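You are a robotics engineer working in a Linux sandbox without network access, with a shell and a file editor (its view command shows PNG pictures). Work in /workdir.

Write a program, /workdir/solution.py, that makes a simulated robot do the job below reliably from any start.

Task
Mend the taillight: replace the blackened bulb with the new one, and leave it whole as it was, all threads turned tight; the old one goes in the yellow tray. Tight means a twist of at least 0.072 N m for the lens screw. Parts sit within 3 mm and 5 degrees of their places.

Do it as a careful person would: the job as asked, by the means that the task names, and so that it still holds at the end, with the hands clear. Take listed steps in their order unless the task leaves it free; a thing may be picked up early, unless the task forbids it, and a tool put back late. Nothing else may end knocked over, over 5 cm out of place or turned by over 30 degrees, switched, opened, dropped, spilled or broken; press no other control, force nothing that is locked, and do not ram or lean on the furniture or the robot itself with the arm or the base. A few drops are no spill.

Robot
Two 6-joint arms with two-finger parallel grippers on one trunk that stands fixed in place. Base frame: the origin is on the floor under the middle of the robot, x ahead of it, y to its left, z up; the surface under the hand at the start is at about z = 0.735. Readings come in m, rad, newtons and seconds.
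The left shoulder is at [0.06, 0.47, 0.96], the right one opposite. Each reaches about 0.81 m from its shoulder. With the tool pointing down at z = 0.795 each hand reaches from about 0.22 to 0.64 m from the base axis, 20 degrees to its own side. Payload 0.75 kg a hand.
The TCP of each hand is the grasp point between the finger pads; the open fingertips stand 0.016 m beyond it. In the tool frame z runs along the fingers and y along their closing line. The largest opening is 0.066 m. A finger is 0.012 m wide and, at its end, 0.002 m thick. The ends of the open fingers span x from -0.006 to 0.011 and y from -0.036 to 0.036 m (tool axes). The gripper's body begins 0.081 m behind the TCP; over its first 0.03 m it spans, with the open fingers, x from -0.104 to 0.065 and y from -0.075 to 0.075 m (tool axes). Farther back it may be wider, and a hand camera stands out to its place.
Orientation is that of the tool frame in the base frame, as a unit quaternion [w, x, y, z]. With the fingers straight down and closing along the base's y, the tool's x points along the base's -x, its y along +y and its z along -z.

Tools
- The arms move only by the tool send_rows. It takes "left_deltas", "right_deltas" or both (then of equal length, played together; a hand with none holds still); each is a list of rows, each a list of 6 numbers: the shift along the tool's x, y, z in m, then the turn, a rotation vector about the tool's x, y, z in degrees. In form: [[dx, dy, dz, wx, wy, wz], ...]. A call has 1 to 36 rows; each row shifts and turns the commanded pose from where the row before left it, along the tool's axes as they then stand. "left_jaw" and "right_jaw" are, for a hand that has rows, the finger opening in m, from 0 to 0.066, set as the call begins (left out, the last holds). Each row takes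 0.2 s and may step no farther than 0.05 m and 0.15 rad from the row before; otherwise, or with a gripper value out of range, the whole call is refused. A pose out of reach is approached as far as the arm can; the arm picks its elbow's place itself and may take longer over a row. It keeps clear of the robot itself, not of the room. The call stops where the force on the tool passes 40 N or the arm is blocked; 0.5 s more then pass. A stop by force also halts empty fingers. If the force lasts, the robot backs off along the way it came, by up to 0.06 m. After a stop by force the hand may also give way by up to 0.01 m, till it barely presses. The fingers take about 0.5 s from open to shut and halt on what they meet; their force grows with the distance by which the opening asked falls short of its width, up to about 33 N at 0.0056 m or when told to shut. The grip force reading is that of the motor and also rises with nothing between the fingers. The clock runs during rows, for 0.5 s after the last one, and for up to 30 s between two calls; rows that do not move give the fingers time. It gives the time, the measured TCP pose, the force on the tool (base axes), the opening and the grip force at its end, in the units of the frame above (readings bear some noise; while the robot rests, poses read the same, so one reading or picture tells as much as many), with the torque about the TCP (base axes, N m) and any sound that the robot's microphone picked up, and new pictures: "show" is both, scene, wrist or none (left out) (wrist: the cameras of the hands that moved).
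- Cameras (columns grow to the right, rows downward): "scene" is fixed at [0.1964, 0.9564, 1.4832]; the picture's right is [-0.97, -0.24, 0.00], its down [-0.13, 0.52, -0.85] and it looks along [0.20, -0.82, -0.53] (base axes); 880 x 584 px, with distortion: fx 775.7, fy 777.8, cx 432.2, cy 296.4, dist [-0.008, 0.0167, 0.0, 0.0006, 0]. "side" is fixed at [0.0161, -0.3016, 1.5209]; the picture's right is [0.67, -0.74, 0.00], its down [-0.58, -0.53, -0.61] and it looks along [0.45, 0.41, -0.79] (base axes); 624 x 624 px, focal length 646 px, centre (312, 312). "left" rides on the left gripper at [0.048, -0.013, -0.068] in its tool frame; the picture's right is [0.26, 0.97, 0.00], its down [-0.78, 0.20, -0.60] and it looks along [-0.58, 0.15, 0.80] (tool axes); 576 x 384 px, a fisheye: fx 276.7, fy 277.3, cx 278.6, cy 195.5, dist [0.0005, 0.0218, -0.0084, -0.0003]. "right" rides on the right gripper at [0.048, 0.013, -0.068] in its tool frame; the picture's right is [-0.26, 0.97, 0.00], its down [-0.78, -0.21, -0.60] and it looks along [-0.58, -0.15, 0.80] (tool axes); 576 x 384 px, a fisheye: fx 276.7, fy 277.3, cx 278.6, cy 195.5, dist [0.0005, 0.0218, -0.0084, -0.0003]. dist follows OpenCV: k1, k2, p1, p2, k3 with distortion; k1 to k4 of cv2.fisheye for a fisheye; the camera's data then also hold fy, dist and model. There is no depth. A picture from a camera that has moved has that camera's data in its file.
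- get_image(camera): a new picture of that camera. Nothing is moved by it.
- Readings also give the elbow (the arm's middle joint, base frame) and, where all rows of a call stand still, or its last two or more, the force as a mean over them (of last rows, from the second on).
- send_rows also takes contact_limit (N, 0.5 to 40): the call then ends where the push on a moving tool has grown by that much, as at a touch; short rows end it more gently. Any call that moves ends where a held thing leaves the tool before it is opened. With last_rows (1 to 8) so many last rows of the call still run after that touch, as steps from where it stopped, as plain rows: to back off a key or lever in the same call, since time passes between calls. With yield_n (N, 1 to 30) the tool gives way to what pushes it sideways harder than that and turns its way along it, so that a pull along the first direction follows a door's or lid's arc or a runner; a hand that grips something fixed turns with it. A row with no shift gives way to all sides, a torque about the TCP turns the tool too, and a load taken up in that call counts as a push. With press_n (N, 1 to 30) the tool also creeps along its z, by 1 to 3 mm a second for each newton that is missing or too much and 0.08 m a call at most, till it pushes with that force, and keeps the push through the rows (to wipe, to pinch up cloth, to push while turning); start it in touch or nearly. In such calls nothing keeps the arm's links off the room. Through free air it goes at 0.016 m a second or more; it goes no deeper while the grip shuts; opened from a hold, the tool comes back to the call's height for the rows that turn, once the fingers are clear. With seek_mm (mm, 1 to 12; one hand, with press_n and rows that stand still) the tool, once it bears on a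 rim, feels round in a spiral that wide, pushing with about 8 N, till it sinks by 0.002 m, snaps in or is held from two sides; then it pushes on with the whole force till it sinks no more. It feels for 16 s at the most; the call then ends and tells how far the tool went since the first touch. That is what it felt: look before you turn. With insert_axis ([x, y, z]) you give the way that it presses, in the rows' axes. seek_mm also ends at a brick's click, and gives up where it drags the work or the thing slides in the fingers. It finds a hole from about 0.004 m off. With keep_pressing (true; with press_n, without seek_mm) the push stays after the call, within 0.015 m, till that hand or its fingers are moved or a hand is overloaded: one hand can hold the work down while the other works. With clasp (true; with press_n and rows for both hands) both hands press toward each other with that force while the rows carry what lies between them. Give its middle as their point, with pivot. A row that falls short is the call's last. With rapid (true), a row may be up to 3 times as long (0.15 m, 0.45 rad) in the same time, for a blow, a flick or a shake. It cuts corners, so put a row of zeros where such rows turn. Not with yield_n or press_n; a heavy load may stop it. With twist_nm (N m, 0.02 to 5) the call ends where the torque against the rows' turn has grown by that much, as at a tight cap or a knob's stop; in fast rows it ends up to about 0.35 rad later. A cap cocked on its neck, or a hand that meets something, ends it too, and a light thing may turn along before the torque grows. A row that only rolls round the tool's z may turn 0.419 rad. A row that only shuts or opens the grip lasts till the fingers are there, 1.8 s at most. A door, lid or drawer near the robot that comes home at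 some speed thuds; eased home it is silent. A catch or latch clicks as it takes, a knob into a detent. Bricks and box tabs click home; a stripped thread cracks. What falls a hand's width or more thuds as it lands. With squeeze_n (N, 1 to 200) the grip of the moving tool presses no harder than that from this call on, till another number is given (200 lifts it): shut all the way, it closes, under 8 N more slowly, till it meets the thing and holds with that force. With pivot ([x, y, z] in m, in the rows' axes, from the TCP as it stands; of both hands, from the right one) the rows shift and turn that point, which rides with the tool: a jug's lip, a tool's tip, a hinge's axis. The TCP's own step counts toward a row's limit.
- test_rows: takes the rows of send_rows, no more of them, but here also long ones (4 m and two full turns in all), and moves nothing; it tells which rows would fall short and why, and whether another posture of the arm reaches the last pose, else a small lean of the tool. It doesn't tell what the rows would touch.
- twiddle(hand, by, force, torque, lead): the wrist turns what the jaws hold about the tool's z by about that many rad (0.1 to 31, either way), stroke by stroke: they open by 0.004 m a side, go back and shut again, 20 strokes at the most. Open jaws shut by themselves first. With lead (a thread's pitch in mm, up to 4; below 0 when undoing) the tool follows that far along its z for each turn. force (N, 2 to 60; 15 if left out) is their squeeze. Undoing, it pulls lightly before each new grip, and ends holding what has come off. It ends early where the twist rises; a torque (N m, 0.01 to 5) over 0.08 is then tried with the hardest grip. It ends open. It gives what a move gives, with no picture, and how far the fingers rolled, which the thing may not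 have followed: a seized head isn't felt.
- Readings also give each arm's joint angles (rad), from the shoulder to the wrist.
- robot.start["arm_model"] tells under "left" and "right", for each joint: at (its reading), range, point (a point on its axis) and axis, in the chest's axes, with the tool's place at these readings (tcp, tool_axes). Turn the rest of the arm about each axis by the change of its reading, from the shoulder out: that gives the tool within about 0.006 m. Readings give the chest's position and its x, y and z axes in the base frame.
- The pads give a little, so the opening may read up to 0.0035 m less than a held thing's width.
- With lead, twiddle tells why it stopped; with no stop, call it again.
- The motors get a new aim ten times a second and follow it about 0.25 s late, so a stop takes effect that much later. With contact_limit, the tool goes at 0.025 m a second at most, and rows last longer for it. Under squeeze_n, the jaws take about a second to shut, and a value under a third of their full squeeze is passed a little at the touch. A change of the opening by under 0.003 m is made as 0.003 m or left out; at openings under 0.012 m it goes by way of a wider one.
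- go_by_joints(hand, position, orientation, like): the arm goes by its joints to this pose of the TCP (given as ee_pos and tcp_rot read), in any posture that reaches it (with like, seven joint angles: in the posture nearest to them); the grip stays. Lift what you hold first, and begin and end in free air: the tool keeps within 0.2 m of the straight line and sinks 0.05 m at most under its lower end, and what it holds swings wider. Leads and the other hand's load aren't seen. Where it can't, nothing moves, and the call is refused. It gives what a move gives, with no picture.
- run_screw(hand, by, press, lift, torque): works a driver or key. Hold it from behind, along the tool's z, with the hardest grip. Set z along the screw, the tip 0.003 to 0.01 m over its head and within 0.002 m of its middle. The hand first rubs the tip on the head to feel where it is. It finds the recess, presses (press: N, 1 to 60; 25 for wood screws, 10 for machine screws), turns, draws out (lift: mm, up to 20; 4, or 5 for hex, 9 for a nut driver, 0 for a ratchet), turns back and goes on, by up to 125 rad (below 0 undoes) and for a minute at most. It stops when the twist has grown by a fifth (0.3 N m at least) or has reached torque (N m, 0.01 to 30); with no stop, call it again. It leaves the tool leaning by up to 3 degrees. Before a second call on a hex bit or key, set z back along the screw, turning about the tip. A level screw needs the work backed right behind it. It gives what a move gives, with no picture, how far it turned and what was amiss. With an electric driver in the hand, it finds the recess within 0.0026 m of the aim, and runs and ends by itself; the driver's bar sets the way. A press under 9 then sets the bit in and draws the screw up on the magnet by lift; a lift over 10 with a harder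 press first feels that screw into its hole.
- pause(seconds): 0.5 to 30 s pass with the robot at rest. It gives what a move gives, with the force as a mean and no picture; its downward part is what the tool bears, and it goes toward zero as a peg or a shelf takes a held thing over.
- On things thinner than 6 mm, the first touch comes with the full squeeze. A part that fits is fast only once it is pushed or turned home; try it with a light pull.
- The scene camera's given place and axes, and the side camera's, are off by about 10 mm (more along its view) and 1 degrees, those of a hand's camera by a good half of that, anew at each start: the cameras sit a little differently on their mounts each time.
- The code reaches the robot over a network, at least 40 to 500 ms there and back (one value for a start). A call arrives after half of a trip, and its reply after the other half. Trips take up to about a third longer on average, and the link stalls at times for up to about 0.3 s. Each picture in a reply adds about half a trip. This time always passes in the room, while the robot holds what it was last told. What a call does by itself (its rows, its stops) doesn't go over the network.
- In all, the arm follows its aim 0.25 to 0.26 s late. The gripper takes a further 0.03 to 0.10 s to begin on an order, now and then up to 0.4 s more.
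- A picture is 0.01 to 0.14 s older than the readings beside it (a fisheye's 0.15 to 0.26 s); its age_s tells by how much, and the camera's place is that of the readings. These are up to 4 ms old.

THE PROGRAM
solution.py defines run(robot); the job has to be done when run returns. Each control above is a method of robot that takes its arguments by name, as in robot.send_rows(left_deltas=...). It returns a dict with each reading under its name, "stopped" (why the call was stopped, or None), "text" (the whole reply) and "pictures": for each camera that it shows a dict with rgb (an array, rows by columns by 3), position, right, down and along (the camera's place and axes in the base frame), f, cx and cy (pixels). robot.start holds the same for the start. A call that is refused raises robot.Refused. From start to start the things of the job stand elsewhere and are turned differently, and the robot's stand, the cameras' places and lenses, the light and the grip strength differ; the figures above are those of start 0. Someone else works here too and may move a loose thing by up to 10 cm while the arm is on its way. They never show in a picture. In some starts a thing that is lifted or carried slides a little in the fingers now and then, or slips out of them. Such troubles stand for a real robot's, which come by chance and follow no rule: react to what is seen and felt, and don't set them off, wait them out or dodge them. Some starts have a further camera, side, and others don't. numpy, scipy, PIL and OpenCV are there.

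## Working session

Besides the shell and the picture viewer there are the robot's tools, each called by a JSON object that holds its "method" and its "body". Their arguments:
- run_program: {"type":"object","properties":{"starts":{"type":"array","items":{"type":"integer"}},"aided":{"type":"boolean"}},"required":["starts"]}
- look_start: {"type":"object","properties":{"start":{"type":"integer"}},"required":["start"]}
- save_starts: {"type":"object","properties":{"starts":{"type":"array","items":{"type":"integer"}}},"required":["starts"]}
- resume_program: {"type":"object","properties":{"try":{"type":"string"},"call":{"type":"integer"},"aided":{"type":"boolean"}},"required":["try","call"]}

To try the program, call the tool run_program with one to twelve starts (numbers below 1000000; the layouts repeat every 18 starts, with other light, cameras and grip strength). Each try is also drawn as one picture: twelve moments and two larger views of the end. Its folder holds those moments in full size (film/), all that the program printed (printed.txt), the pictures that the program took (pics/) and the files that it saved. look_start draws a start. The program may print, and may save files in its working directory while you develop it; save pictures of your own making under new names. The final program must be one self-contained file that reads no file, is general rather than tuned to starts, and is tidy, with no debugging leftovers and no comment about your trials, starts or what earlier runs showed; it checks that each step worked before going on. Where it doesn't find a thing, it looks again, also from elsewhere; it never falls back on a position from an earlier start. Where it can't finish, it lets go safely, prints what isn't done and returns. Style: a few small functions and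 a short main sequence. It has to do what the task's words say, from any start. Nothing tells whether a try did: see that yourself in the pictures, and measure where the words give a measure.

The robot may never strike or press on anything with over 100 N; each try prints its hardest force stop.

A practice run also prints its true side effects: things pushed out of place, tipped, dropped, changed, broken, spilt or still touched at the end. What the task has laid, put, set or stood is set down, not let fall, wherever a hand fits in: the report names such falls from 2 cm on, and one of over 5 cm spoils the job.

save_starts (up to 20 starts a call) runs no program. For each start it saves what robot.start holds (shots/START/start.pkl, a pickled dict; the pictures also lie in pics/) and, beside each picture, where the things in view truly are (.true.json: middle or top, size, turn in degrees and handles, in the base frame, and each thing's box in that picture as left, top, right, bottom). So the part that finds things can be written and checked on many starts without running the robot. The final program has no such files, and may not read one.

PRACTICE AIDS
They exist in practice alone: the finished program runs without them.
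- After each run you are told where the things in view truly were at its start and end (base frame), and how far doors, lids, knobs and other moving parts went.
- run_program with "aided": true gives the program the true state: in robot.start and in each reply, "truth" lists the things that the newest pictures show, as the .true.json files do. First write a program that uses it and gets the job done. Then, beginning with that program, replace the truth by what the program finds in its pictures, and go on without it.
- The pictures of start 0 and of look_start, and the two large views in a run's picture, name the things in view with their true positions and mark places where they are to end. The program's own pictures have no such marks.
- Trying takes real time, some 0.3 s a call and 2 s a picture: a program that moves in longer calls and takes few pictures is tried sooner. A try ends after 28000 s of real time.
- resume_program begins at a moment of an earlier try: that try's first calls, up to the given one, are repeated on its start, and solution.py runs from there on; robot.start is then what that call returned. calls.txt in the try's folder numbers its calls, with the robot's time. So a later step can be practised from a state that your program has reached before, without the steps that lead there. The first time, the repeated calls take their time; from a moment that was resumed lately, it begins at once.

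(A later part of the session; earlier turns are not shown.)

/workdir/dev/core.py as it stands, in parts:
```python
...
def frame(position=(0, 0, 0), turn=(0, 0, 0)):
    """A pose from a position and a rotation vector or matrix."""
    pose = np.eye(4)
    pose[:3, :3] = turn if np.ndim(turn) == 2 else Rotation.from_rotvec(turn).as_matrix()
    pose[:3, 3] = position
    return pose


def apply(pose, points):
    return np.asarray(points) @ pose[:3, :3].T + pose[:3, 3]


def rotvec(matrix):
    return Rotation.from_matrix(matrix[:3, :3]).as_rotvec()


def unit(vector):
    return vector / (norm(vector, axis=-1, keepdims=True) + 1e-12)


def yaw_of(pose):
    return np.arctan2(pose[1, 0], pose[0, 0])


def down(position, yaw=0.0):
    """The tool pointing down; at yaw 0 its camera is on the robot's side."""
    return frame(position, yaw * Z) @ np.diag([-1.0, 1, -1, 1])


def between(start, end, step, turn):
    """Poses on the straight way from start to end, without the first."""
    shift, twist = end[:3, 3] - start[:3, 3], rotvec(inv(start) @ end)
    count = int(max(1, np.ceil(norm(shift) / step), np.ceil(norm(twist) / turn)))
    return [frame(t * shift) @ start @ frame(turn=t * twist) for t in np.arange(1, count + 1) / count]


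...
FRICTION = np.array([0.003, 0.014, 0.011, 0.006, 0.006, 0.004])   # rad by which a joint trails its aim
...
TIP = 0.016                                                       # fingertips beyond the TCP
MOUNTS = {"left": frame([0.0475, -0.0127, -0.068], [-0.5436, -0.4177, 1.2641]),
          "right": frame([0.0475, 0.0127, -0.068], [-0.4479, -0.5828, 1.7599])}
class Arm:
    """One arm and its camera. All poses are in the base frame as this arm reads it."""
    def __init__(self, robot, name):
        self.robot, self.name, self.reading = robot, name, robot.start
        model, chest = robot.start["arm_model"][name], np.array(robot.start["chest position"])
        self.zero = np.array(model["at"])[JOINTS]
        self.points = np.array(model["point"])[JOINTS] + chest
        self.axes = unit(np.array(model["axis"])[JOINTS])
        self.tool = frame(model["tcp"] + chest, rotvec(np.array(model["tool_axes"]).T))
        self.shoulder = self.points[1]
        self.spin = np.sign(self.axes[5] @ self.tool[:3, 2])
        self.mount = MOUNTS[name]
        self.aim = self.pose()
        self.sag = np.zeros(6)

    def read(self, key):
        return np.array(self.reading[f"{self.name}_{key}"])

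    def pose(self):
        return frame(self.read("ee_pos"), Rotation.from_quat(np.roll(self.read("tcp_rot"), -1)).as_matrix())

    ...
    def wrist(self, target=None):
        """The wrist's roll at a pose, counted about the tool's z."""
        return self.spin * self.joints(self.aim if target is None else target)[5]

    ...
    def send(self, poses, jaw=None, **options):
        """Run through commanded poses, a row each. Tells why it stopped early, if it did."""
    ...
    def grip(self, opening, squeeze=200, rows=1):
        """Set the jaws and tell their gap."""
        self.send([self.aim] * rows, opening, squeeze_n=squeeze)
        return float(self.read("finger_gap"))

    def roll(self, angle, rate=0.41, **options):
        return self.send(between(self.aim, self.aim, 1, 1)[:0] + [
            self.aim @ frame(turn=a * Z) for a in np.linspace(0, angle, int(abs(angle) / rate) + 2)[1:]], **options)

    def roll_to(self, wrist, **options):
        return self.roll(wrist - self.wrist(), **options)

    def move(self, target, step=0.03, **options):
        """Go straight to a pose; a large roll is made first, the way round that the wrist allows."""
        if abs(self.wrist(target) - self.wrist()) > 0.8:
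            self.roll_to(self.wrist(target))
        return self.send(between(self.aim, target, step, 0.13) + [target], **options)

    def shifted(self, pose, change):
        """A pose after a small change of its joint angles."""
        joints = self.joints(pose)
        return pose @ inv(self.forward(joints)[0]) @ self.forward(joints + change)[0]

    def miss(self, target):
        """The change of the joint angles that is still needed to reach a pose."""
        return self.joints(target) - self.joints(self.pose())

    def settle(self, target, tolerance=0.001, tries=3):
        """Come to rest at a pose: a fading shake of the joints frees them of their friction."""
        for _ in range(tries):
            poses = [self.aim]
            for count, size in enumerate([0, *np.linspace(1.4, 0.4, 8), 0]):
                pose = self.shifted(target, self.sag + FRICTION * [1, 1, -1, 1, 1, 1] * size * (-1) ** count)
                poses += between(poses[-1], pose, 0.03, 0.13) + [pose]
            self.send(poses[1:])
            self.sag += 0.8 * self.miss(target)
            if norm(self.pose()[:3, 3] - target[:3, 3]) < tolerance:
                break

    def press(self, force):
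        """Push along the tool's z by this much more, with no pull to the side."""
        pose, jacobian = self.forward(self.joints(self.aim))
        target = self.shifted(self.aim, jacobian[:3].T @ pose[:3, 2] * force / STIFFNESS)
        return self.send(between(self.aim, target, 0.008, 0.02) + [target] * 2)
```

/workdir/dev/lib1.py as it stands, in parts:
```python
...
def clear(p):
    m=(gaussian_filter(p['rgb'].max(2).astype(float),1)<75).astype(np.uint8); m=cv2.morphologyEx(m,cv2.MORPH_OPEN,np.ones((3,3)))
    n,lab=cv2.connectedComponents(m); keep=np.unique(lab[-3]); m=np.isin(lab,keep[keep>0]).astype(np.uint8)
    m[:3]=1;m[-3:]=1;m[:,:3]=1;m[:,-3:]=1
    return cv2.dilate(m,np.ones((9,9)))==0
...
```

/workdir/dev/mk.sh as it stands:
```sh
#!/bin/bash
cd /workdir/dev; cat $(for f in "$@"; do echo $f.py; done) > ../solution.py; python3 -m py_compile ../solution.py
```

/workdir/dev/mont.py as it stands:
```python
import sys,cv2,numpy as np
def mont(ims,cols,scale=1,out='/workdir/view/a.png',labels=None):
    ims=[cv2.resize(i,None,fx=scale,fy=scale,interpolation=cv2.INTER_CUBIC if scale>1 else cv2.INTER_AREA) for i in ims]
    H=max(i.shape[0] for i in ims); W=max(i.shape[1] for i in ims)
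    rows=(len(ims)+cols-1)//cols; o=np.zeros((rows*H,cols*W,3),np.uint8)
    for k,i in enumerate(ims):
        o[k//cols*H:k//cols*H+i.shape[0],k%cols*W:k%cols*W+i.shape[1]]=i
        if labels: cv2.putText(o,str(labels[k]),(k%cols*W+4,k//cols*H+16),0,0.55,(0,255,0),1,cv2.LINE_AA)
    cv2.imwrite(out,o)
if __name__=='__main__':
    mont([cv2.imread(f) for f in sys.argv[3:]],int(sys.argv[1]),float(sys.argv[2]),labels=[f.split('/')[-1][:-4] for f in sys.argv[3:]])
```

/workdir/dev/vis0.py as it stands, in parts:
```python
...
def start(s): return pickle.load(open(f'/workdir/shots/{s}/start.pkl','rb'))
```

```bash
cd /workdir
python3 - <<'E'
s=open('/workdir/dev/core.py').read()
a=s.index("    def settle("); b=s.index("    def press(")
s=s[:a]+'''    def reach(self, target, across=0.002, upright=0.003, tries=4):
        """Come to rest at a pose, helping each joint over its friction. Tells whether it got there."""
        if norm(self.pose()[:3, 3] - target[:3, 3]) > 0.03 or norm(rotvec(inv(self.pose()) @ target)) > 0.15:
            self.move(self.shifted(target, self.sag))
        for _ in range(tries):
            pushed = self.shifted(target, self.sag + FRICTION * np.clip(self.miss(target) / 0.004, -1, 1))
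            poses = between(self.aim, pushed, 0.01, 0.1) + [pushed] * 2 + [self.shifted(target, self.sag)]
            if self.send(poses):
                return False
            error = self.pose()[:3, 3] - target[:3, 3]
            self.sag += np.clip(0.3 * self.miss(target), -FRICTION / 3, FRICTION / 3)
            if norm(error[:2]) < across and abs(error[2]) < upright:
                return True
        return False

'''+s[b:]
s=s.replace("self.sag = np.zeros(6)","self.sag = np.array([0, -0.01, 0.004, 0, 0, 0])")
s=s.replace('''        return self.send(between(self.aim, self.aim, 1, 1)[:0] + [
            self.aim @ frame(turn=a * Z) for a in np.linspace(0, angle, int(abs(angle) / rate) + 2)[1:]], **options)
''','''        angles = np.linspace(0, angle, int(abs(angle) / rate) + 2)[1:]
        return self.send([self.aim @ frame(turn=a * Z) for a in angles], **options)
''')
s+='''
    def look(self, **options):
        self.send([self.aim] * 2, show="wrist", **options)
        return View(self.reading["pictures"][self.name], self.pose(), self.mount)
'''
open('/workdir/dev/core.py','w').write(s)
E
cat > dev/vision.py <<'E'


# ---------------------------------------------------------------- pictures

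class View:
    """A picture of a hand's fisheye camera with the pose that it was taken from."""

    def __init__(self, picture, tool, mount):
        self.tool, self.camera = tool, tool @ mount
        self.focal, self.centre = np.array([picture["f"], picture["fy"]]), np.array([picture["cx"], picture["cy"]])
        self.lens = np.r_[picture["dist"][3::-1], 1]
        self.rgb = gaussian_filter(picture["rgb"].astype(float), (0.7, 0.7, 0))
        self.clear = self.without_fingers()

    def without_fingers(self):
        """Mask of what the hand's own dark parts leave free."""
        dark = cv2.morphologyEx(np.uint8(self.rgb.max(2) < 75), cv2.MORPH_OPEN, np.ones((3, 3)))
        labels = cv2.connectedComponents(dark)[1]
        hidden = np.uint8(np.isin(labels, labels[-3][labels[-3] > 0]))
        hidden[[0, -1]] = hidden[:, [0, -1]] = 1
        return 1.0 - cv2.dilate(hidden, np.ones((9, 9)))

    def pixels(self, points, camera=None):
        local = apply(inv(self.camera if camera is None else camera), points)
        radius = norm(local[..., :2], axis=-1, keepdims=True) + 1e-12
        angle = np.arctan2(radius, local[..., 2:])
        return local[..., :2] / radius * angle * np.polyval(self.lens, angle ** 2) * self.focal + self.centre

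    def rays(self, pixels):
        plane = (np.asarray(pixels) - self.centre) / self.focal
        angle = radius = norm(plane, axis=-1, keepdims=True)
        for _ in range(8):
            angle = radius / np.polyval(self.lens, angle ** 2)
        return np.concatenate([unit(plane) * np.sin(angle), np.cos(angle)], -1) @ self.camera[:3, :3].T

    def slopes(self, image=None):
        """The smoothed gradient, by row, column, channel and direction."""
        smooth = gaussian_filter(self.rgb if image is None else image, (1.5, 1.5, 0))
        return np.stack([np.gradient(smooth, axis=1), np.gradient(smooth, axis=0)], -1)

    def outline(self, edges):
        """Pixels and picture normals of edge samples."""
        ends = self.pixels(edges)
        return ends[:, 0], unit(ends[:, 1] - ends[:, 0])[:, ::-1] * [-1, 1]

    def snap(self, pixels, normals, reach, signed=False):
        """The strongest edge near each pixel along its normal, and a weight for it."""
        steps = np.arange(-reach - 1, reach + 1.01, 0.5)
        colours = sample(self.rgb, pixels[:, None] + normals[:, None] * steps[:, None])
        change = colours[:, 2:] - colours[:, :-2]
        change = change.sum(-1) / 1.7 if signed else norm(change, axis=-1)
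        best, rows = change[:, 1:-1].argmax(1) + 1, np.arange(len(pixels))
        before, peak, after = (change[rows, best + k] for k in (-1, 0, 1))
        offset = steps[best + 1] + 0.25 * np.clip((before - after) / np.minimum(before - 2 * peak + after, -1e-9), -1, 1)
        return pixels + normals * offset[:, None], np.clip(peak / 10, 0, 1) * (peak >= before) * (peak >= after)


def sample(image, pixels):
    """Interpolated values of a picture."""
    if image.ndim == 3:
        return np.stack([sample(image[..., c], pixels) for c in range(image.shape[2])], -1)
    return map_coordinates(image, [pixels[..., 1], pixels[..., 0]], order=1, mode="nearest")


def nearest(image, pixels):
    column, row = np.moveaxis(np.round(pixels).astype(int), -1, 0)
    return image[np.clip(row, 0, image.shape[0] - 1), np.clip(column, 0, image.shape[1] - 1)]


def grid(*axes):
    return np.stack(np.meshgrid(*axes), -1).reshape(-1, len(axes))


def edges_along(points, spacing):
    """Edge samples (a point and one just beyond it) along a line of points."""
    points = np.array(points, float)
    way = np.r_[0, np.cumsum(norm(np.diff(points, axis=0), axis=1))]
    at = np.arange(spacing / 2, way[-1] - 1e-4, spacing)[:, None] + [0, 1e-4]
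    return np.stack([np.interp(at, way, column) for column in points.T], -1)


def rounded(half_x, half_y, radius, height=0.0, spacing=0.004):
    """Edge samples round a level rectangle with round corners."""
    points = [[x * (half_x - radius) + radius * np.cos(a), y * (half_y - radius) + radius * np.sin(a), height]
              for k, (x, y) in enumerate([(1, 1), (-1, 1), (-1, -1), (1, -1)])
              for a in np.linspace(k, k + 1, 12) * np.pi / 2]
    return edges_along(points + points[:1], spacing)


def finger_edges(gap):
    """The outline of the two fingertips in the tool frame, with the dark side always on the same hand."""
    inner = [[-0.01, 0.0024, -0.0094], [-0.0021, 0.0002, 0.0134]]
    end = [[0.0, 0, TIP], [0.0076, 0, TIP]]
    outer = [[0.009, 0.0028, 0.0142], [0.012, 0.0087, -0.0002]]
    one = np.vstack([edges_along(line, 0.0013) for line in (inner, end, outer)]) + gap / 2 * Y
    return np.vstack([one * [1, -1, 1], one[:, ::-1]])


def fit_mount(mount, shots):
    """Where the camera truly sits on the hand, from pictures of the fingers at known gaps."""
    span = np.arange(-0.018, 0.0181, 0.001)
    shifts, score = grid(span, span, span[::2]), 0
    for view, gap in shots:
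        view.camera, edges = mount, finger_edges(gap)
        slopes = view.slopes(np.log(view.rgb.max(2, keepdims=True) + 10))[:, :, 0]
        found = nearest(slopes, view.pixels(edges[:, 0] - shifts[:, None]))
        score = score + np.clip((found * view.outline(edges)[1]).sum(-1), -0.03, 0.1).sum(1)
    change = np.r_[shifts[np.argmax(score)], 0, 0, 0]

    def moved(change):
        return frame(change[:3]) @ mount @ frame(turn=change[3:])

    def errors(change):
        return np.concatenate([weight * ((view.pixels(points, moved(change)) - seen) * normals).sum(1) / 0.3
                               for view, points, normals, seen, weight in matches] + [change / 0.007])

    for reach in (4, 3, 2, 2):
        matches = []
        for view, gap in shots:
            view.camera = moved(change)
            pixels, normals = view.outline(finger_edges(gap))
            matches.append((view, finger_edges(gap)[:, 0], normals, *view.snap(pixels, normals, reach, True)))
        change = least_squares(errors, change, loss="soft_l1", x_scale=[1e-3] * 3 + [1e-2] * 3).x
    weights = np.concatenate([match[4] for match in matches])
    return moved(change), np.mean((np.abs(errors(change)[:-6]) < 2) & (weights > 0.3))


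def search(view, shape, pose, width, turn):
    """The pose within a width and a turn of the given one at which a shape's edges show best."""
    slopes, best = view.slopes() * view.clear[..., None, None], (-1, pose)
    span = np.linspace(-width, width, 2 * int(min(width / 0.001, 16)) + 1)
    shifts = grid(span, span, [0])
    for rise, yaw in grid(np.linspace(-1, 1, 5) * min(width / 2, 0.015), np.arange(-turn, turn + 0.001, 0.035)):
        trial = pose @ frame(rise * Z, yaw * Z)
        edges = shape(trial, view)[::2]
        edges = apply(trial, edges)
        found = nearest(slopes, view.pixels(edges[:, 0] + (shifts @ trial[:3, :3].T)[:, None]))
        score = np.minimum(norm((found * view.outline(edges)[1][:, None]).sum(-1), axis=-1), 10).sum(1)
        if score.max() > best[0]:
            best = score.max(), trial @ frame(shifts[score.argmax()])
    return best[1]


def fit(views, shape, pose, tilt=0.05):
    """Refine a thing's pose on its edges. Gives the pose and the share of the edges in sight that agree."""
    change, spread = np.zeros(6), np.array([0.02, 0.02, 0.02, tilt, tilt, 0.1])

    def errors(change):
        trial = pose @ frame(change[:3], change[3:])
        return np.concatenate([weight * ((view.pixels(apply(trial, points)) - seen) * normals).sum(1) / 0.4
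                               for view, points, normals, seen, weight in matches] + [change / spread])

    for reach in (5, 3, 2, 2):
        trial, matches = pose @ frame(change[:3], change[3:]), []
        for view in views:
            edges = shape(trial, view)
            edges = edges[nearest(view.clear, view.pixels(apply(trial, edges[:, 0]))) > 0]
            pixels, normals = view.outline(apply(trial, edges))
            matches.append((view, edges[:, 0], normals, *view.snap(pixels, normals, reach)))
        change = least_squares(errors, change, loss="soft_l1", x_scale=[1e-3] * 3 + [1e-2] * 3).x
    weights = np.concatenate([match[4] for match in matches])
    agreeing = np.sum((np.abs(errors(change)[:-6]) < 2) & (weights > 0.3))
    return pose @ frame(change[:3], change[3:]), agreeing / max(len(weights), 25)


def disc(view, image, point, radius, width):
    """The ray to the middle of a round spot that is darker in this image than its ground, and its contrast."""
    along = unit(point - view.camera[:3, 3])
    across = unit(np.cross(view.camera[:3, 1], along))
    plane, pitch = np.array([across, np.cross(along, across)]), radius / 16
    spokes = np.array([[np.cos(a), np.sin(a)] for a in np.arange(24) * np.pi / 12])
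    span = np.arange(-width, width, 2 * pitch)
    centres = grid(span, span)

    def at(places):
        return sample(image, view.pixels(point + places @ plane))

    steps = at(centres[:, None] + 1.25 * radius * spokes) - at(centres[:, None] + 0.75 * radius * spokes)
    contrast = np.sort(steps, axis=1)[:, :16].mean(1)
    circle = np.r_[centres[contrast.argmax()], radius]
    for _ in range(3):
        radii = circle[2] + np.linspace(-0.3, 0.3, 25) * radius
        rise = np.clip(np.gradient(at(circle[:2] + spokes[:, None] * radii[:, None]), axis=1), 0, None) ** 3 + 1e-12
        rim = circle[:2] + spokes * ((rise * radii).sum(1) / rise.sum(1))[:, None]
        circle = least_squares(lambda c: (norm(rim - c[:2], axis=1) - c[2]) / pitch, circle, loss="soft_l1", x_scale=1e-3).x
    return unit(point + circle[:2] @ plane - view.camera[:3, 3]), contrast.max()


def crossing(views, rays):
    """The point nearest to the rays of these views, and by how much they miss it."""
    parts = [(np.eye(3) - np.outer(ray, ray), view.camera[:3, 3]) for view, ray in zip(views, rays)]
    point = np.linalg.solve(sum(p for p, _ in parts), sum(p @ origin for p, origin in parts))
    return point, max(norm(p @ (point - origin)) for p, origin in parts)


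def redness(rgb):
    return np.log(2 * (rgb[..., 0] + 8) / (rgb[..., 1] + rgb[..., 2] + 16))


LENS_EDGES = rounded(0.0649, 0.0279, 0.0115)


def lens_shape(pose, view):
    return LENS_EDGES
E
cat > dev/dbg.py <<'E'


import pickle
np.set_printoptions(precision=4,suppress=True,linewidth=200)
LOG=[]; _look=Arm.look
def look(self,**kw):
    v=_look(self,**kw); LOG.append(dict(h=self.name,p=self.reading['pictures'][self.name],tool=v.tool,mount=self.mount,truth=self.reading.get('truth'),t=self.reading['clock'],gap=self.read('finger_gap'))); return v
Arm.look=look
def save(arms,**kw):
    pickle.dump(dict(log=LOG,arms={a.name:dict(aim=a.aim,sag=a.sag,mount=a.mount) for a in arms},**kw),open('log.pkl','wb'))
def load(robot,run):
    z=pickle.load(open(f'/workdir/runs/{run}/log.pkl','rb')); A=[Arm(robot,'left'),Arm(robot,'right')]
    for a in A: a.__dict__.update(z['arms'][a.name])
    return *A,z
def things(a,*names):
    a.look(); return [(t['name'][:9],t['centre'],t['yaw'],t['tilt']) for t in a.reading['truth'] if any(n in t['name'] for n in names)]
def true_pose(tr,name='red tail lens',z=0.795):
    t=[t for t in tr if t['name']==name][0]; return frame(t['centre'][:2]+[z],np.radians(t['yaw'])*Z)
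def st(a,tag=''):
    print(tag,'t',a.reading['clock'],a.read('ee_pos'),'w %.2f'%a.wrist(a.pose()),'F',a.read('ft_force'),'Mz',a.read('moment')[2],'gap',a.read('finger_gap'),a.read('grip_force'),a.reading['stopped'] or '',[l for l in a.reading['text'].split('\n') if not l.startswith(('left','right','chest','clock'))] or '')
E
cat > dev/t2.py <<'E'
def over(thing,offset,yaw=0):
    return thing@down(offset,yaw-yaw_of(thing))
def calibrate(a,where):
    a.move(down(where)); shots=[]
    for gap in(0.066,0.03):
        a.grip(gap,rows=2); shots.append((a.look(),float(a.read('finger_gap'))))
    a.mount,q=fit_mount(MOUNTS[a.name],shots); print('cal',q,(a.mount[:3,3]-MOUNTS[a.name][:3,3])*1e3)
def track(a,W,w):
    v=a.look(); W,q=fit([v],lens_shape,search(v,lens_shape,W,w,0.105 if w>0.01 else 0.035),0.1 if w>0.01 else 0.02); print('lens',round(q,2),W[:3,3],W[:2,2]); return W
def undo(a,W,sx):
    a.move(over(W,[sx,0,0.09]),jaw=0.04); W=track(a,W,0.03); a.reach(over(W,[sx,0,0.045])); W=track(a,W,0.006); a.reach(over(W,[sx,0,0.03])); V=[]
    for w in(-1,0.9,2.8): a.roll_to(w); V.append(a.look(right_jaw=0.03) if 0 else a.look())
    W,q=fit(V,lens_shape,W); S=apply(W,[sx,0,0.002]); R=[disc(v,redness(v.rgb),S,0.0043,0.008) for v in V]; x,e=crossing(V,[r[0] for r in R]); print(q,W[:3,3],W[:2,2],apply(inv(W),x),e,[round(r[1],2) for r in R])
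    B=over(W,[0,0,0],yaw_of(a.aim)+np.pi); B[:3,3]=x-B[:3,:3]@[0.0015,0,0.014]; a.grip(0.018)
    print(a.reach(B@frame(-0.004*Z),0.001,0.002,6),a.reach(B,0.0015,0.002,2)); st(a); c=a.aim; a.press(6); st(a); print(a.grip(0,rows=2),apply(inv(a.pose()),x))
    a.roll(-1.4,0.2); a.move(c@frame(turn=-1.4*Z)); a.roll_to(-2.8); G=[]
    for i in range(9):
        a.grip(0.018); a.roll_to(2.8); G.append(a.grip(0)); a.roll_to(-2.8); G.append(float(a.read('ee_pos')[2]))
    print(G); a.grip(0.02); a.move(frame(0.07*Z)@a.aim); a.roll_to(0.8); print(things(a,'lens screw','body')); return W
def run(robot):
    L,R=Arm(robot,'left'),Arm(robot,'right'); W=true_pose(robot.start['truth']); park={L:down([0.25,0.35,1.0]),R:down([0.25,-0.35,1.0])}
    R.move(park[R]); calibrate(L,[0.24,0.1,0.86]); L.move(frame(0.05*Z)@L.aim); undo(L,W,-0.046); L.move(park[L])
    calibrate(R,[0.24,-0.12,0.86]); R.move(frame(0.05*Z)@R.aim); W=undo(R,W,0.046); save([L,R],W=W)
E
dev/mk.sh core vision dbg t2
```

```text
(no output)
```

{"method": "run_program", "body": {"starts": [6], "aided": true}}

```text
start 6: the program ran to its end; ended at 309 s after 143 calls; force stops 0; side effects: none; picture: runs/023_start6/film.png
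truly, at the start (base frame, m): taillight body middle [0.351, -0.014, 0.767], turned -103.0 degrees; red tail lens middle [0.358, -0.015, 0.773], turned -103.0 degrees; new bulb middle [0.322, -0.201, 0.754], turned -106.0 degrees; lens screw middle [0.368, 0.029, 0.787], turned -103.0 degrees; lens screw middle [0.347, -0.06, 0.787], turned -103.0 degrees; yellow tray top [0.379, 0.145, 0.749], turned -85.0 degrees; orange cross screwdriver middle [0.26, -0.208, 0.76], turned -85.0 degrees; taillight parts board middle [0.337, -0.06, 0.746], turned -85.0 degrees; yellow tray middle [0.379, 0.145, 0.76], turned -85.0 degrees; taillight leaflet middle [0.669, -0.072, 0.868], turned -107.0 degrees
truly, at the end (base frame, m): taillight body middle [0.361, -0.016, 0.767], turned -87.0 degrees; red tail lens middle [0.368, -0.016, 0.773], turned -87.0 degrees; new bulb middle [0.322, -0.201, 0.754], turned -106.0 degrees; lens screw middle [0.366, 0.03, 0.792], turned -143.0 degrees; lens screw middle [0.37, -0.062, 0.787], turned -87.0 degrees; yellow tray top [0.379, 0.144, 0.749], turned -85.0 degrees; taillight parts board middle [0.337, -0.06, 0.746], turned -85.0 degrees; orange cross screwdriver middle [0.26, -0.208, 0.76], turned -85.0 degrees; yellow tray middle [0.379, 0.144, 0.76], turned -85.0 degrees; taillight leaflet middle [0.669, -0.072, 0.868], turned -107.0 degrees; orange work shirt middle [0.539, 0.445, 0.781], its own corners (two of the hem, then the upper outer ends) [[0.499, 0.485, 0.737], [0.433, 0.411, 0.737], [0.555, 0.385, 0.736], [0.463, 0.552, 0.736]], the middle of its top edge [0.54, 0.447, 0.737], 12% lying open
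cal 0.7972972972972973 [ 6.8403 -0.0036 -2.3347]
lens 0.99 [0.3587 0.0083 0.7919] [ 0.077  -0.0795]
lens 0.96 [0.3632 0.0046 0.7928] [ 0.0814 -0.0781]
0.7444933920704846 [0.3638 0.0033 0.7926] [ 0.0635 -0.0664] [-0.0462  0.0002  0.0027] 0.00014125455901959708 [np.float64(0.44), np.float64(0.85), np.float64(0.62)]
True True
 t 48.7 [0.3712 0.0487 0.8117] w 2.79 F [ 0.5 -0.9  0.1] Mz 0.03 gap 0.0181 0.1  
 t 50.5 [0.3714 0.049  0.8118] w 2.79 F [-0.2  1.2  8.8] Mz -0.01 gap 0.0181 0.0  
0.0078 [0.0025 0.0004 0.0141]
[0.0073, 0.814, 0.0073, 0.815, 0.0073, 0.8156, 0.0073, 0.8164, 0.0078, 0.816, 0.0078, 0.8162, 0.0078, 0.8153, 0.0078, 0.8151, 0.0078, 0.815]
[('taillight', [0.361, -0.016, 0.767], -87.0, 0), ('lens scre', [0.366, 0.03, 0.792], -143.0, 0), ('lens scre', [0.37, -0.062, 0.787], -87.0, 0)]
cal 0.972972972972973 [  7.0004   9.5217 -10.3562]
lens 0.48 [ 0.3469 -0.0032  0.805 ] [0.0933 0.0547]
lens 0.5 [0.3483 0.0016 0.8056] [0.1277 0.1426]
0.42138364779874216 [0.3481 0.0021 0.8055] [0.125  0.1692] [0.0457 0.0004 0.0009] 0.009563663685587564 [np.float64(0.09), np.float64(0.02), np.float64(0.01)]
True True
 t 200.4 [ 0.341  -0.0398  0.8303] w 2.81 F [5.4 6.3 0.2] Mz 0.03 gap 0.0181 0.0  
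 t 202.1 [ 0.3395 -0.0428  0.8255] w 2.81 F [0.9 0.3 1.7] Mz -0.01 gap 0.0181 0.0  
0.0 [0.0033 0.0004 0.0086]
[0.0, 0.828, 0.0, 0.8292, 0.0, 0.8288, 0.0, 0.8304, 0.0, 0.8323, 0.0, 0.8311, 0.0, 0.8317, 0.0, 0.832, 0.0, 0.832]
[('taillight', [0.361, -0.016, 0.767], -87.0, 0), ('lens scre', [0.366, 0.03, 0.792], -143.0, 0), ('lens scre', [0.37, -0.062, 0.787], -87.0, 0)]
```

```bash
cd /workdir; python3 - <<'E'
s=open('/workdir/dev/t2.py').read(); s=s[:s.index('def run')]; open('/workdir/dev/h.py','w').write(s)
E
cat > dev/t3.py <<'E'
def run(robot):
    L,R,z=load(robot,'023_start6'); park={L:down([0.25,0.35,1.0]),R:down([0.25,-0.35,1.0])}
    things(R); W=true_pose(R.reading['truth']); W=undo(R,W,0.046)
    yaw=yaw_of(W)+np.pi; R.move(over(W,[0,0,0.08],yaw),jaw=0.066); W=track(R,W,0.02); R.reach(over(W,[0,0,0.035],yaw)); W=track(R,W,0.006)
    R.reach(over(W,[0,0,-0.004],yaw)); R.look(); R.grip(0,15,5); st(R); R.look()
    for dz in(0.012,0.012,0.012,0.03): R.move(frame(dz*Z)@R.aim); print(things(R,'lens','body'))
    R.move(frame([0.07,-0.2,0.03])@R.aim); R.look(); B=true_pose(robot.get_image(camera='scene')['truth'],'taillight body',0.795); B=frame([0.003,0.018,-0.002],[0.075,0.075,0.05])@frame(-B[:3,3])@B; B[:3,3]+=true_pose(robot.get_image(camera='scene')['truth'],'taillight body',0.795)[:3,3]
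    L.move(over(B,[0,0,0.12]),jaw=0.066); L.look(); L.reach(over(B,[0,0,0.06]))
    for w in(-2.5,-1.5,-0.5,0.5,1.5,2.5): L.roll_to(w); L.look()
    L.reach(over(B,[0,0,0.025]))
    for w in(2.5,1,-0.5,-2): L.roll_to(w); L.look()
    print(things(L,'bulb','body')); save([L,R],W=W,B=B)
E
dev/mk.sh core vision dbg h t3
```

```text
(no output)
```

{"method": "resume_program", "body": {"try": "023_start6", "call": 143, "aided": true}}

```text
start 6: the program ran to its end; ended at 536 s after 118 calls; force stops 0; side effects: tail lens is still touched; picture: runs/024_start6/film.png
truly, at the start (base frame, m): taillight body middle [0.351, -0.014, 0.767], turned -103.0 degrees; red tail lens middle [0.358, -0.015, 0.773], turned -103.0 degrees; new bulb middle [0.322, -0.201, 0.754], turned -106.0 degrees; lens screw middle [0.368, 0.029, 0.787], turned -103.0 degrees; lens screw middle [0.347, -0.06, 0.787], turned -103.0 degrees; yellow tray top [0.379, 0.145, 0.749], turned -85.0 degrees; orange cross screwdriver middle [0.26, -0.208, 0.76], turned -85.0 degrees; taillight parts board middle [0.337, -0.06, 0.746], turned -85.0 degrees; yellow tray middle [0.379, 0.145, 0.76], turned -85.0 degrees; taillight leaflet middle [0.669, -0.072, 0.868], turned -107.0 degrees
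truly, at the end (base frame, m): taillight body middle [0.362, -0.019, 0.767], turned -87.0 degrees; red tail lens middle [0.436, -0.211, 0.87], turned -87.0 degrees; new bulb middle [0.322, -0.2, 0.754], turned -106.0 degrees; lens screw middle [0.434, -0.165, 0.885], turned -155.0 degrees; lens screw middle [0.438, -0.257, 0.883], turned -124.0 degrees; blackened bulb middle [0.368, -0.018, 0.773], turned -87.0 degrees; yellow tray top [0.379, 0.145, 0.749], turned -85.0 degrees; taillight parts board middle [0.337, -0.06, 0.746], turned -85.0 degrees; yellow tray middle [0.379, 0.145, 0.76], turned -85.0 degrees; orange cross screwdriver middle [0.26, -0.208, 0.76], turned -85.0 degrees; taillight leaflet middle [0.669, -0.072, 0.868], turned -107.0 degrees; yellow plug middle [0.559, -0.529, 0.741], turned -90.0 degrees; yellow patch lead middle [0.464, -0.565, 0.737]; yellow plug middle [0.559, -0.601, 0.741], turned -90.0 degrees
lens 0.94 [ 0.3652 -0.0097  0.7921] [-0.0577 -0.018 ]
lens 0.95 [ 0.3627 -0.0088  0.7927] [-0.061  -0.0027]
0.7574257425742574 [ 0.3618 -0.0083  0.793 ] [-0.0608  0.0031] [0.0463 0.0002 0.0028] 0.0004388133632120821 [np.float64(0.69), np.float64(0.69), np.float64(0.41)]
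True True
 t 335.3 [ 0.3667 -0.0561  0.8103] w 2.80 F [-1.1 -1.2 -0.7] Mz 0.02 gap 0.0181 0.2  
 t 337.0 [ 0.3669 -0.0561  0.81  ] w 2.80 F [-0.1 -1.9  8.8] Mz -0.05 gap 0.0178 0.1  
0.0078 [0.0022 0.0012 0.0138]
[0.0078, 0.8116, 0.0078, 0.8121, 0.0078, 0.8132, 0.0078, 0.8137, 0.0078, 0.8141, 0.0078, 0.8144, 0.0078, 0.8139, 0.0078, 0.8139, 0.0078, 0.8137]
[('taillight', [0.362, -0.017, 0.767], -88.0, 0), ('lens scre', [0.367, 0.029, 0.792], -156.0, 0), ('lens scre', [0.37, -0.063, 0.792], -128.0, 0)]
lens 0.83 [ 0.37   -0.0091  0.7951] [-0.0473 -0.0092]
lens 0.83 [ 0.3679 -0.0107  0.7934] [-0.0401 -0.0198]
 t 459.1 [ 0.3678 -0.01    0.7914] w -0.73 F [-4.1 -5.7  0.8] Mz 0.02 gap 0.0554 12.9  
[('taillight', [0.362, -0.019, 0.767], -87.0, 0), ('red tail ', [0.369, -0.018, 0.777], -87.0, 1), ('lens scre', [0.367, 0.028, 0.792], -155.0, 0), ('lens scre', [0.371, -0.064, 0.792], -123.0, 0)]
[('taillight', [0.362, -0.019, 0.767], -87.0, 0), ('red tail ', [0.368, -0.019, 0.788], -87.0, 1), ('lens scre', [0.366, 0.028, 0.8], -154.0, 1), ('lens scre', [0.371, -0.064, 0.802], -123.0, 1)]
[('taillight', [0.362, -0.019, 0.767], -87.0, 0), ('red tail ', [0.368, -0.019, 0.798], -87.0, 1), ('lens scre', [0.367, 0.028, 0.811], -154.0, 1), ('lens scre', [0.371, -0.064, 0.812], -123.0, 1)]
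[('taillight', [0.362, -0.019, 0.767], -87.0, 0), ('red tail ', [0.369, -0.018, 0.827], -87.0, 1), ('lens scre', [0.367, 0.029, 0.84], -154.0, 1), ('lens scre', [0.372, -0.063, 0.841], -123.0, 1)]
[('taillight', [0.362, -0.019, 0.767], -87.0, 0), ('new bulb', [0.322, -0.2, 0.754], -106.0, 78), ('blackened', [0.368, -0.018, 0.773], -87.0, 0)]
```

```bash
cd /workdir
python3 - <<'E'
import pickle,sys; sys.path.insert(0,'dev'); from mont import mont
L=pickle.load(open('runs/024_start6/log.pkl','rb'))['log']; print([(i,l['h'][0]) for i,l in enumerate(L)])
mont([L[i]['p']['rgb'][:,:,::-1] for i in (10,14,17,19,23,25)],2,1.45)
E
```

```text
[(0, 'r'), (1, 'r'), (2, 'r'), (3, 'r'), (4, 'r'), (5, 'r'), (6, 'r'), (7, 'r'), (8, 'r'), (9, 'r'), (10, 'r'), (11, 'r'), (12, 'r'), (13, 'r'), (14, 'r'), (15, 'r'), (16, 'l'), (17, 'l'), (18, 'l'), (19, 'l'), (20, 'l'), (21, 'l'), (22, 'l'), (23, 'l'), (24, 'l'), (25, 'l'), (26, 'l'), (27, 'l')]
```

View /workdir/view/a.png

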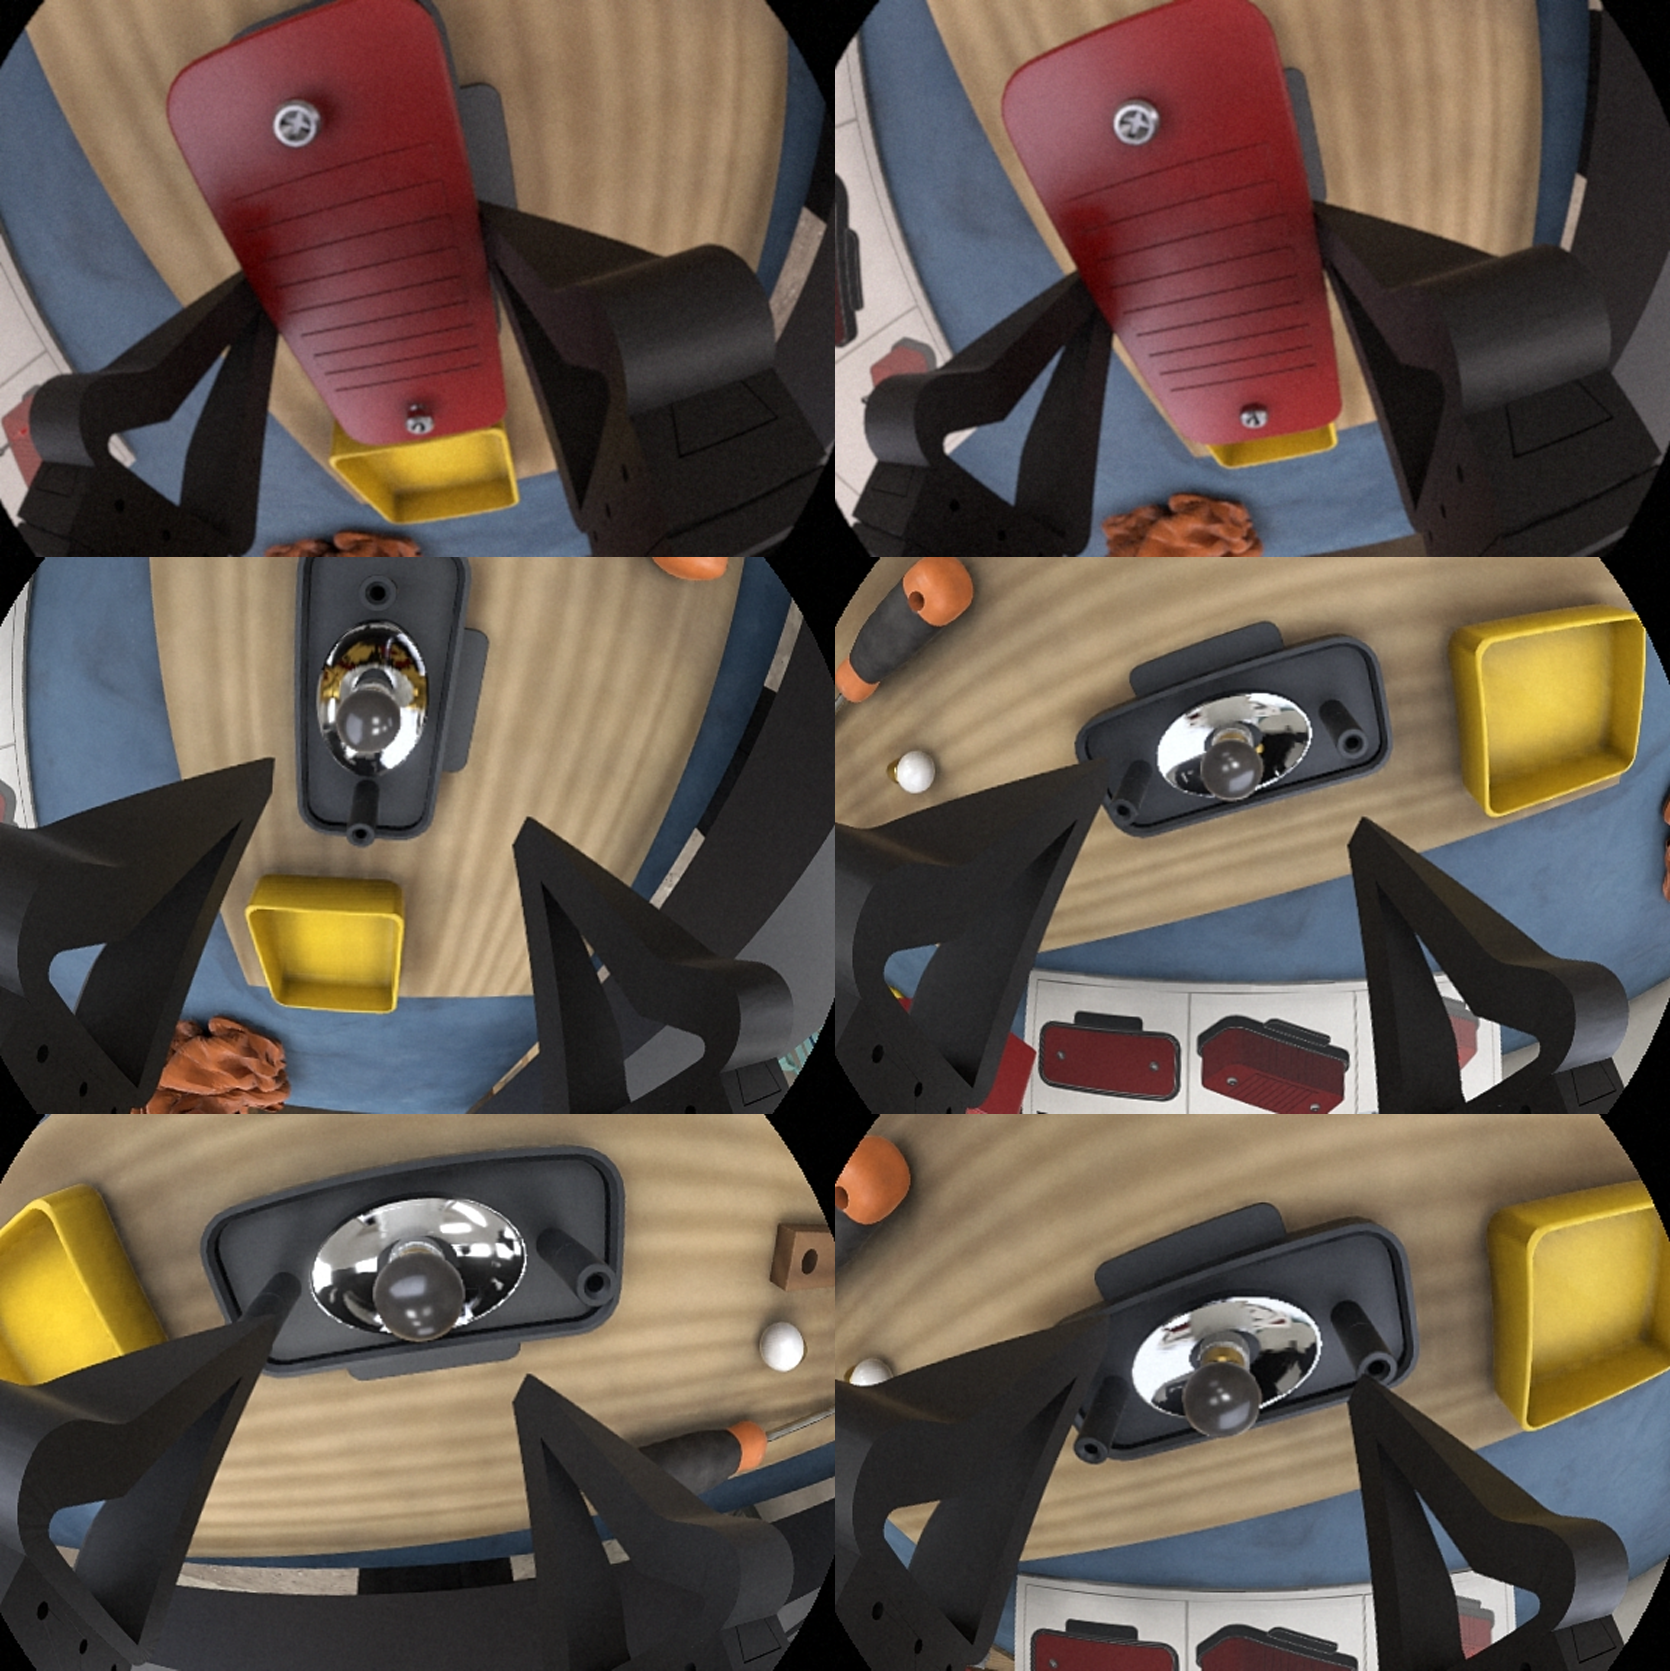

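```bash
cd /workdir
python3 - <<'E'
s=open('/workdir/dev/vision.py').read()
a=s.index("    def without_fingers"); b=s.index("    def pixels")
s=s[:a]+'''    def without_fingers(self, gap):
        """Mask of what the fingers and the lens's dark corners leave free."""
        free = np.zeros(self.rgb.shape[:2], np.uint8)
        cv2.circle(free, self.centre.astype(int), 296, 1, -1)
        free[[0, -1]] = free[:, [0, -1]] = 0
        for side in (-1, 1):
            for part in FINGER_PARTS:
                corners = self.pixels(apply(self.tool, (np.array(part) + gap / 2 * Y) * [1, side, 1]))
                cv2.fillConvexPoly(free, cv2.convexHull(np.int32(corners)), 0)
        return cv2.erode(free, np.ones((7, 7))).astype(float)

'''+s[b:]
s=s.replace("def __init__(self, picture, tool, mount):","def __init__(self, picture, tool, mount, gap):").replace("self.without_fingers()","self.without_fingers(gap)").replace("self.tool, self.camera = tool, tool @ mount","self.tool, self.camera, self.gap = tool, tool @ mount, gap")
s=s.replace("class View:",'''FINGER_PARTS = [
    [[-0.0012, 0, TIP], [0.0086, 0, TIP], [0.0086, 0.0021, TIP], [0.018, 0.02, -0.028], [-0.022, 0.005, -0.044],
     [0.018, 0.004, -0.044]],
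    [[0.02, 0.003, -0.03], [0.02, 0.022, -0.024], [0.02, 0.036, -0.03], [0.02, 0.042, -0.05], [0.02, 0.06, -0.075],
     [-0.03, 0.0, -0.08], [-0.02, 0.003, -0.04]]]


class View:''')
open('/workdir/dev/vision.py','w').write(s)
s=open('/workdir/dev/core.py').read()
s=s.replace("self.pose(), self.mount)",'self.pose(), self.mount, float(self.read("finger_gap")))'); open('/workdir/dev/core.py','w').write(s)
E
cat > dev/off.py <<'E'
import sys,pickle; sys.path.insert(0,'/workdir/dev')
for f in('core','vision'): exec(open(f'/workdir/dev/{f}.py').read())
from mont import mont
np.set_printoptions(precision=4,suppress=True,linewidth=200)
def views(run):
    z=pickle.load(open(f'/workdir/runs/{run}/log.pkl','rb')); V=[]
    for l in z['log']: v=View(l['p'],l['tool'],l['mount'],float(l['gap'])); v.l=l; V.append(v)
    return V,z
def draw(v,*Ps,scale=2,crop=None,mask=False,gamma=0.7):
    im=(255*(v.l['p']['rgb'][:,:,::-1]/255.)**gamma).astype(np.uint8)
    if mask: im[...,1][v.clear==0]//=2
    im=cv2.resize(im,None,fx=scale,fy=scale,interpolation=cv2.INTER_CUBIC); cols=[(0,255,0),(255,0,255),(255,255,0),(0,255,255),(255,128,0)]
    for k,P in enumerate(Ps):
        for u in v.pixels(np.reshape(P,(-1,3))):
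            if np.all(np.abs(u)<5000): cv2.circle(im,tuple(int(round(a)) for a in ((u+0.5)*scale-0.5)*16),18,cols[k%5],-1,cv2.LINE_AA,4)
    if crop is not None:
        c=(v.pixels(crop[0])*scale).astype(int); w,h=crop[1]; im=np.pad(im,((h,h),(w,w),(0,0)))[c[1]+h//2:c[1]+h//2+h,c[0]+w//2:c[0]+w//2+w]
    return im
E
cat > dev/b1.py <<'E'
from off import *
V,z=views('024_start6'); B=z['B']@frame(-0.05*Z)
def mk(hx,hy,r,h,tx,ty,th):
    E=rounded(hx,hy,r); E=E[(E[:,0,1]>-hy+1e-4)|(np.abs(E[:,0,0])>0.034)]; Tb=rounded(tx,ty,0.004,spacing=0.003); Tb=Tb[Tb[:,0,1]<-0.036]
    E=np.vstack([E,Tb]); H=np.r_[[h]*(len(E)-len(Tb)),[th]*len(Tb)]; N=np.cross(E[:,1]-E[:,0],Z)
    def shape(pose,view):
        far=((apply(inv(pose),view.camera[:3,3])-E[:,0])*N).sum(1)<0; return E+(far*H)[:,None,None]*Z
    return shape
P0=[0.07,0.033,0.016,0.01,0.03,0.046,0.003]; sh=mk(*P0); U=V[17:27]; Ps=[]
for v in U:
    P,q=fit([v],sh,search(v,sh,B,0.02,0.105),0.1); Ps.append(P); print(round(q,2),P[:3,3],P[:2,2],yaw_of(P))
mont([draw(U[i],apply(Ps[i],sh(Ps[i],U[i])[:,0]),apply(Ps[i],[[0.046,0,0.044],[-0.046,0,0.044],[0,0,0.036]]),scale=3,crop=(Ps[i][:3,3]+[0,0,0.01],(900,700))) for i in(0,2,6,8)],2)
E
cd dev; python3 b1.py
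```

```text
0.56 [0.3691 0.0057 0.7433] [ 0.1932 -0.1526] -1.497489377294873
0.71 [0.3682 0.0059 0.7456] [ 0.1386 -0.0707] -1.476629410341332
0.71 [0.3688 0.0066 0.7448] [ 0.0374 -0.0364] -1.4794265730830622
0.86 [0.3696 0.0055 0.7477] [ 0.0682 -0.1085] -1.4780878015493804
0.82 [0.3696 0.006  0.7444] [ 0.0951 -0.0438] -1.481829093729115
0.83 [0.3664 0.0037 0.7405] [ 0.0223 -0.0727] -1.479572475219268
0.77 [0.3723 0.001  0.7414] [ 0.1343 -0.0718] -1.4827435150970292
0.61 [0.3721 0.0028 0.7446] [ 0.0377 -0.0559] -1.4646299176849609
0.69 [0.3717 0.0027 0.7475] [ 0.0864 -0.0509] -1.4778336331546915
0.82 [0.3711 0.0092 0.744 ] [ 0.0719 -0.0543] -1.4806344833582619
```

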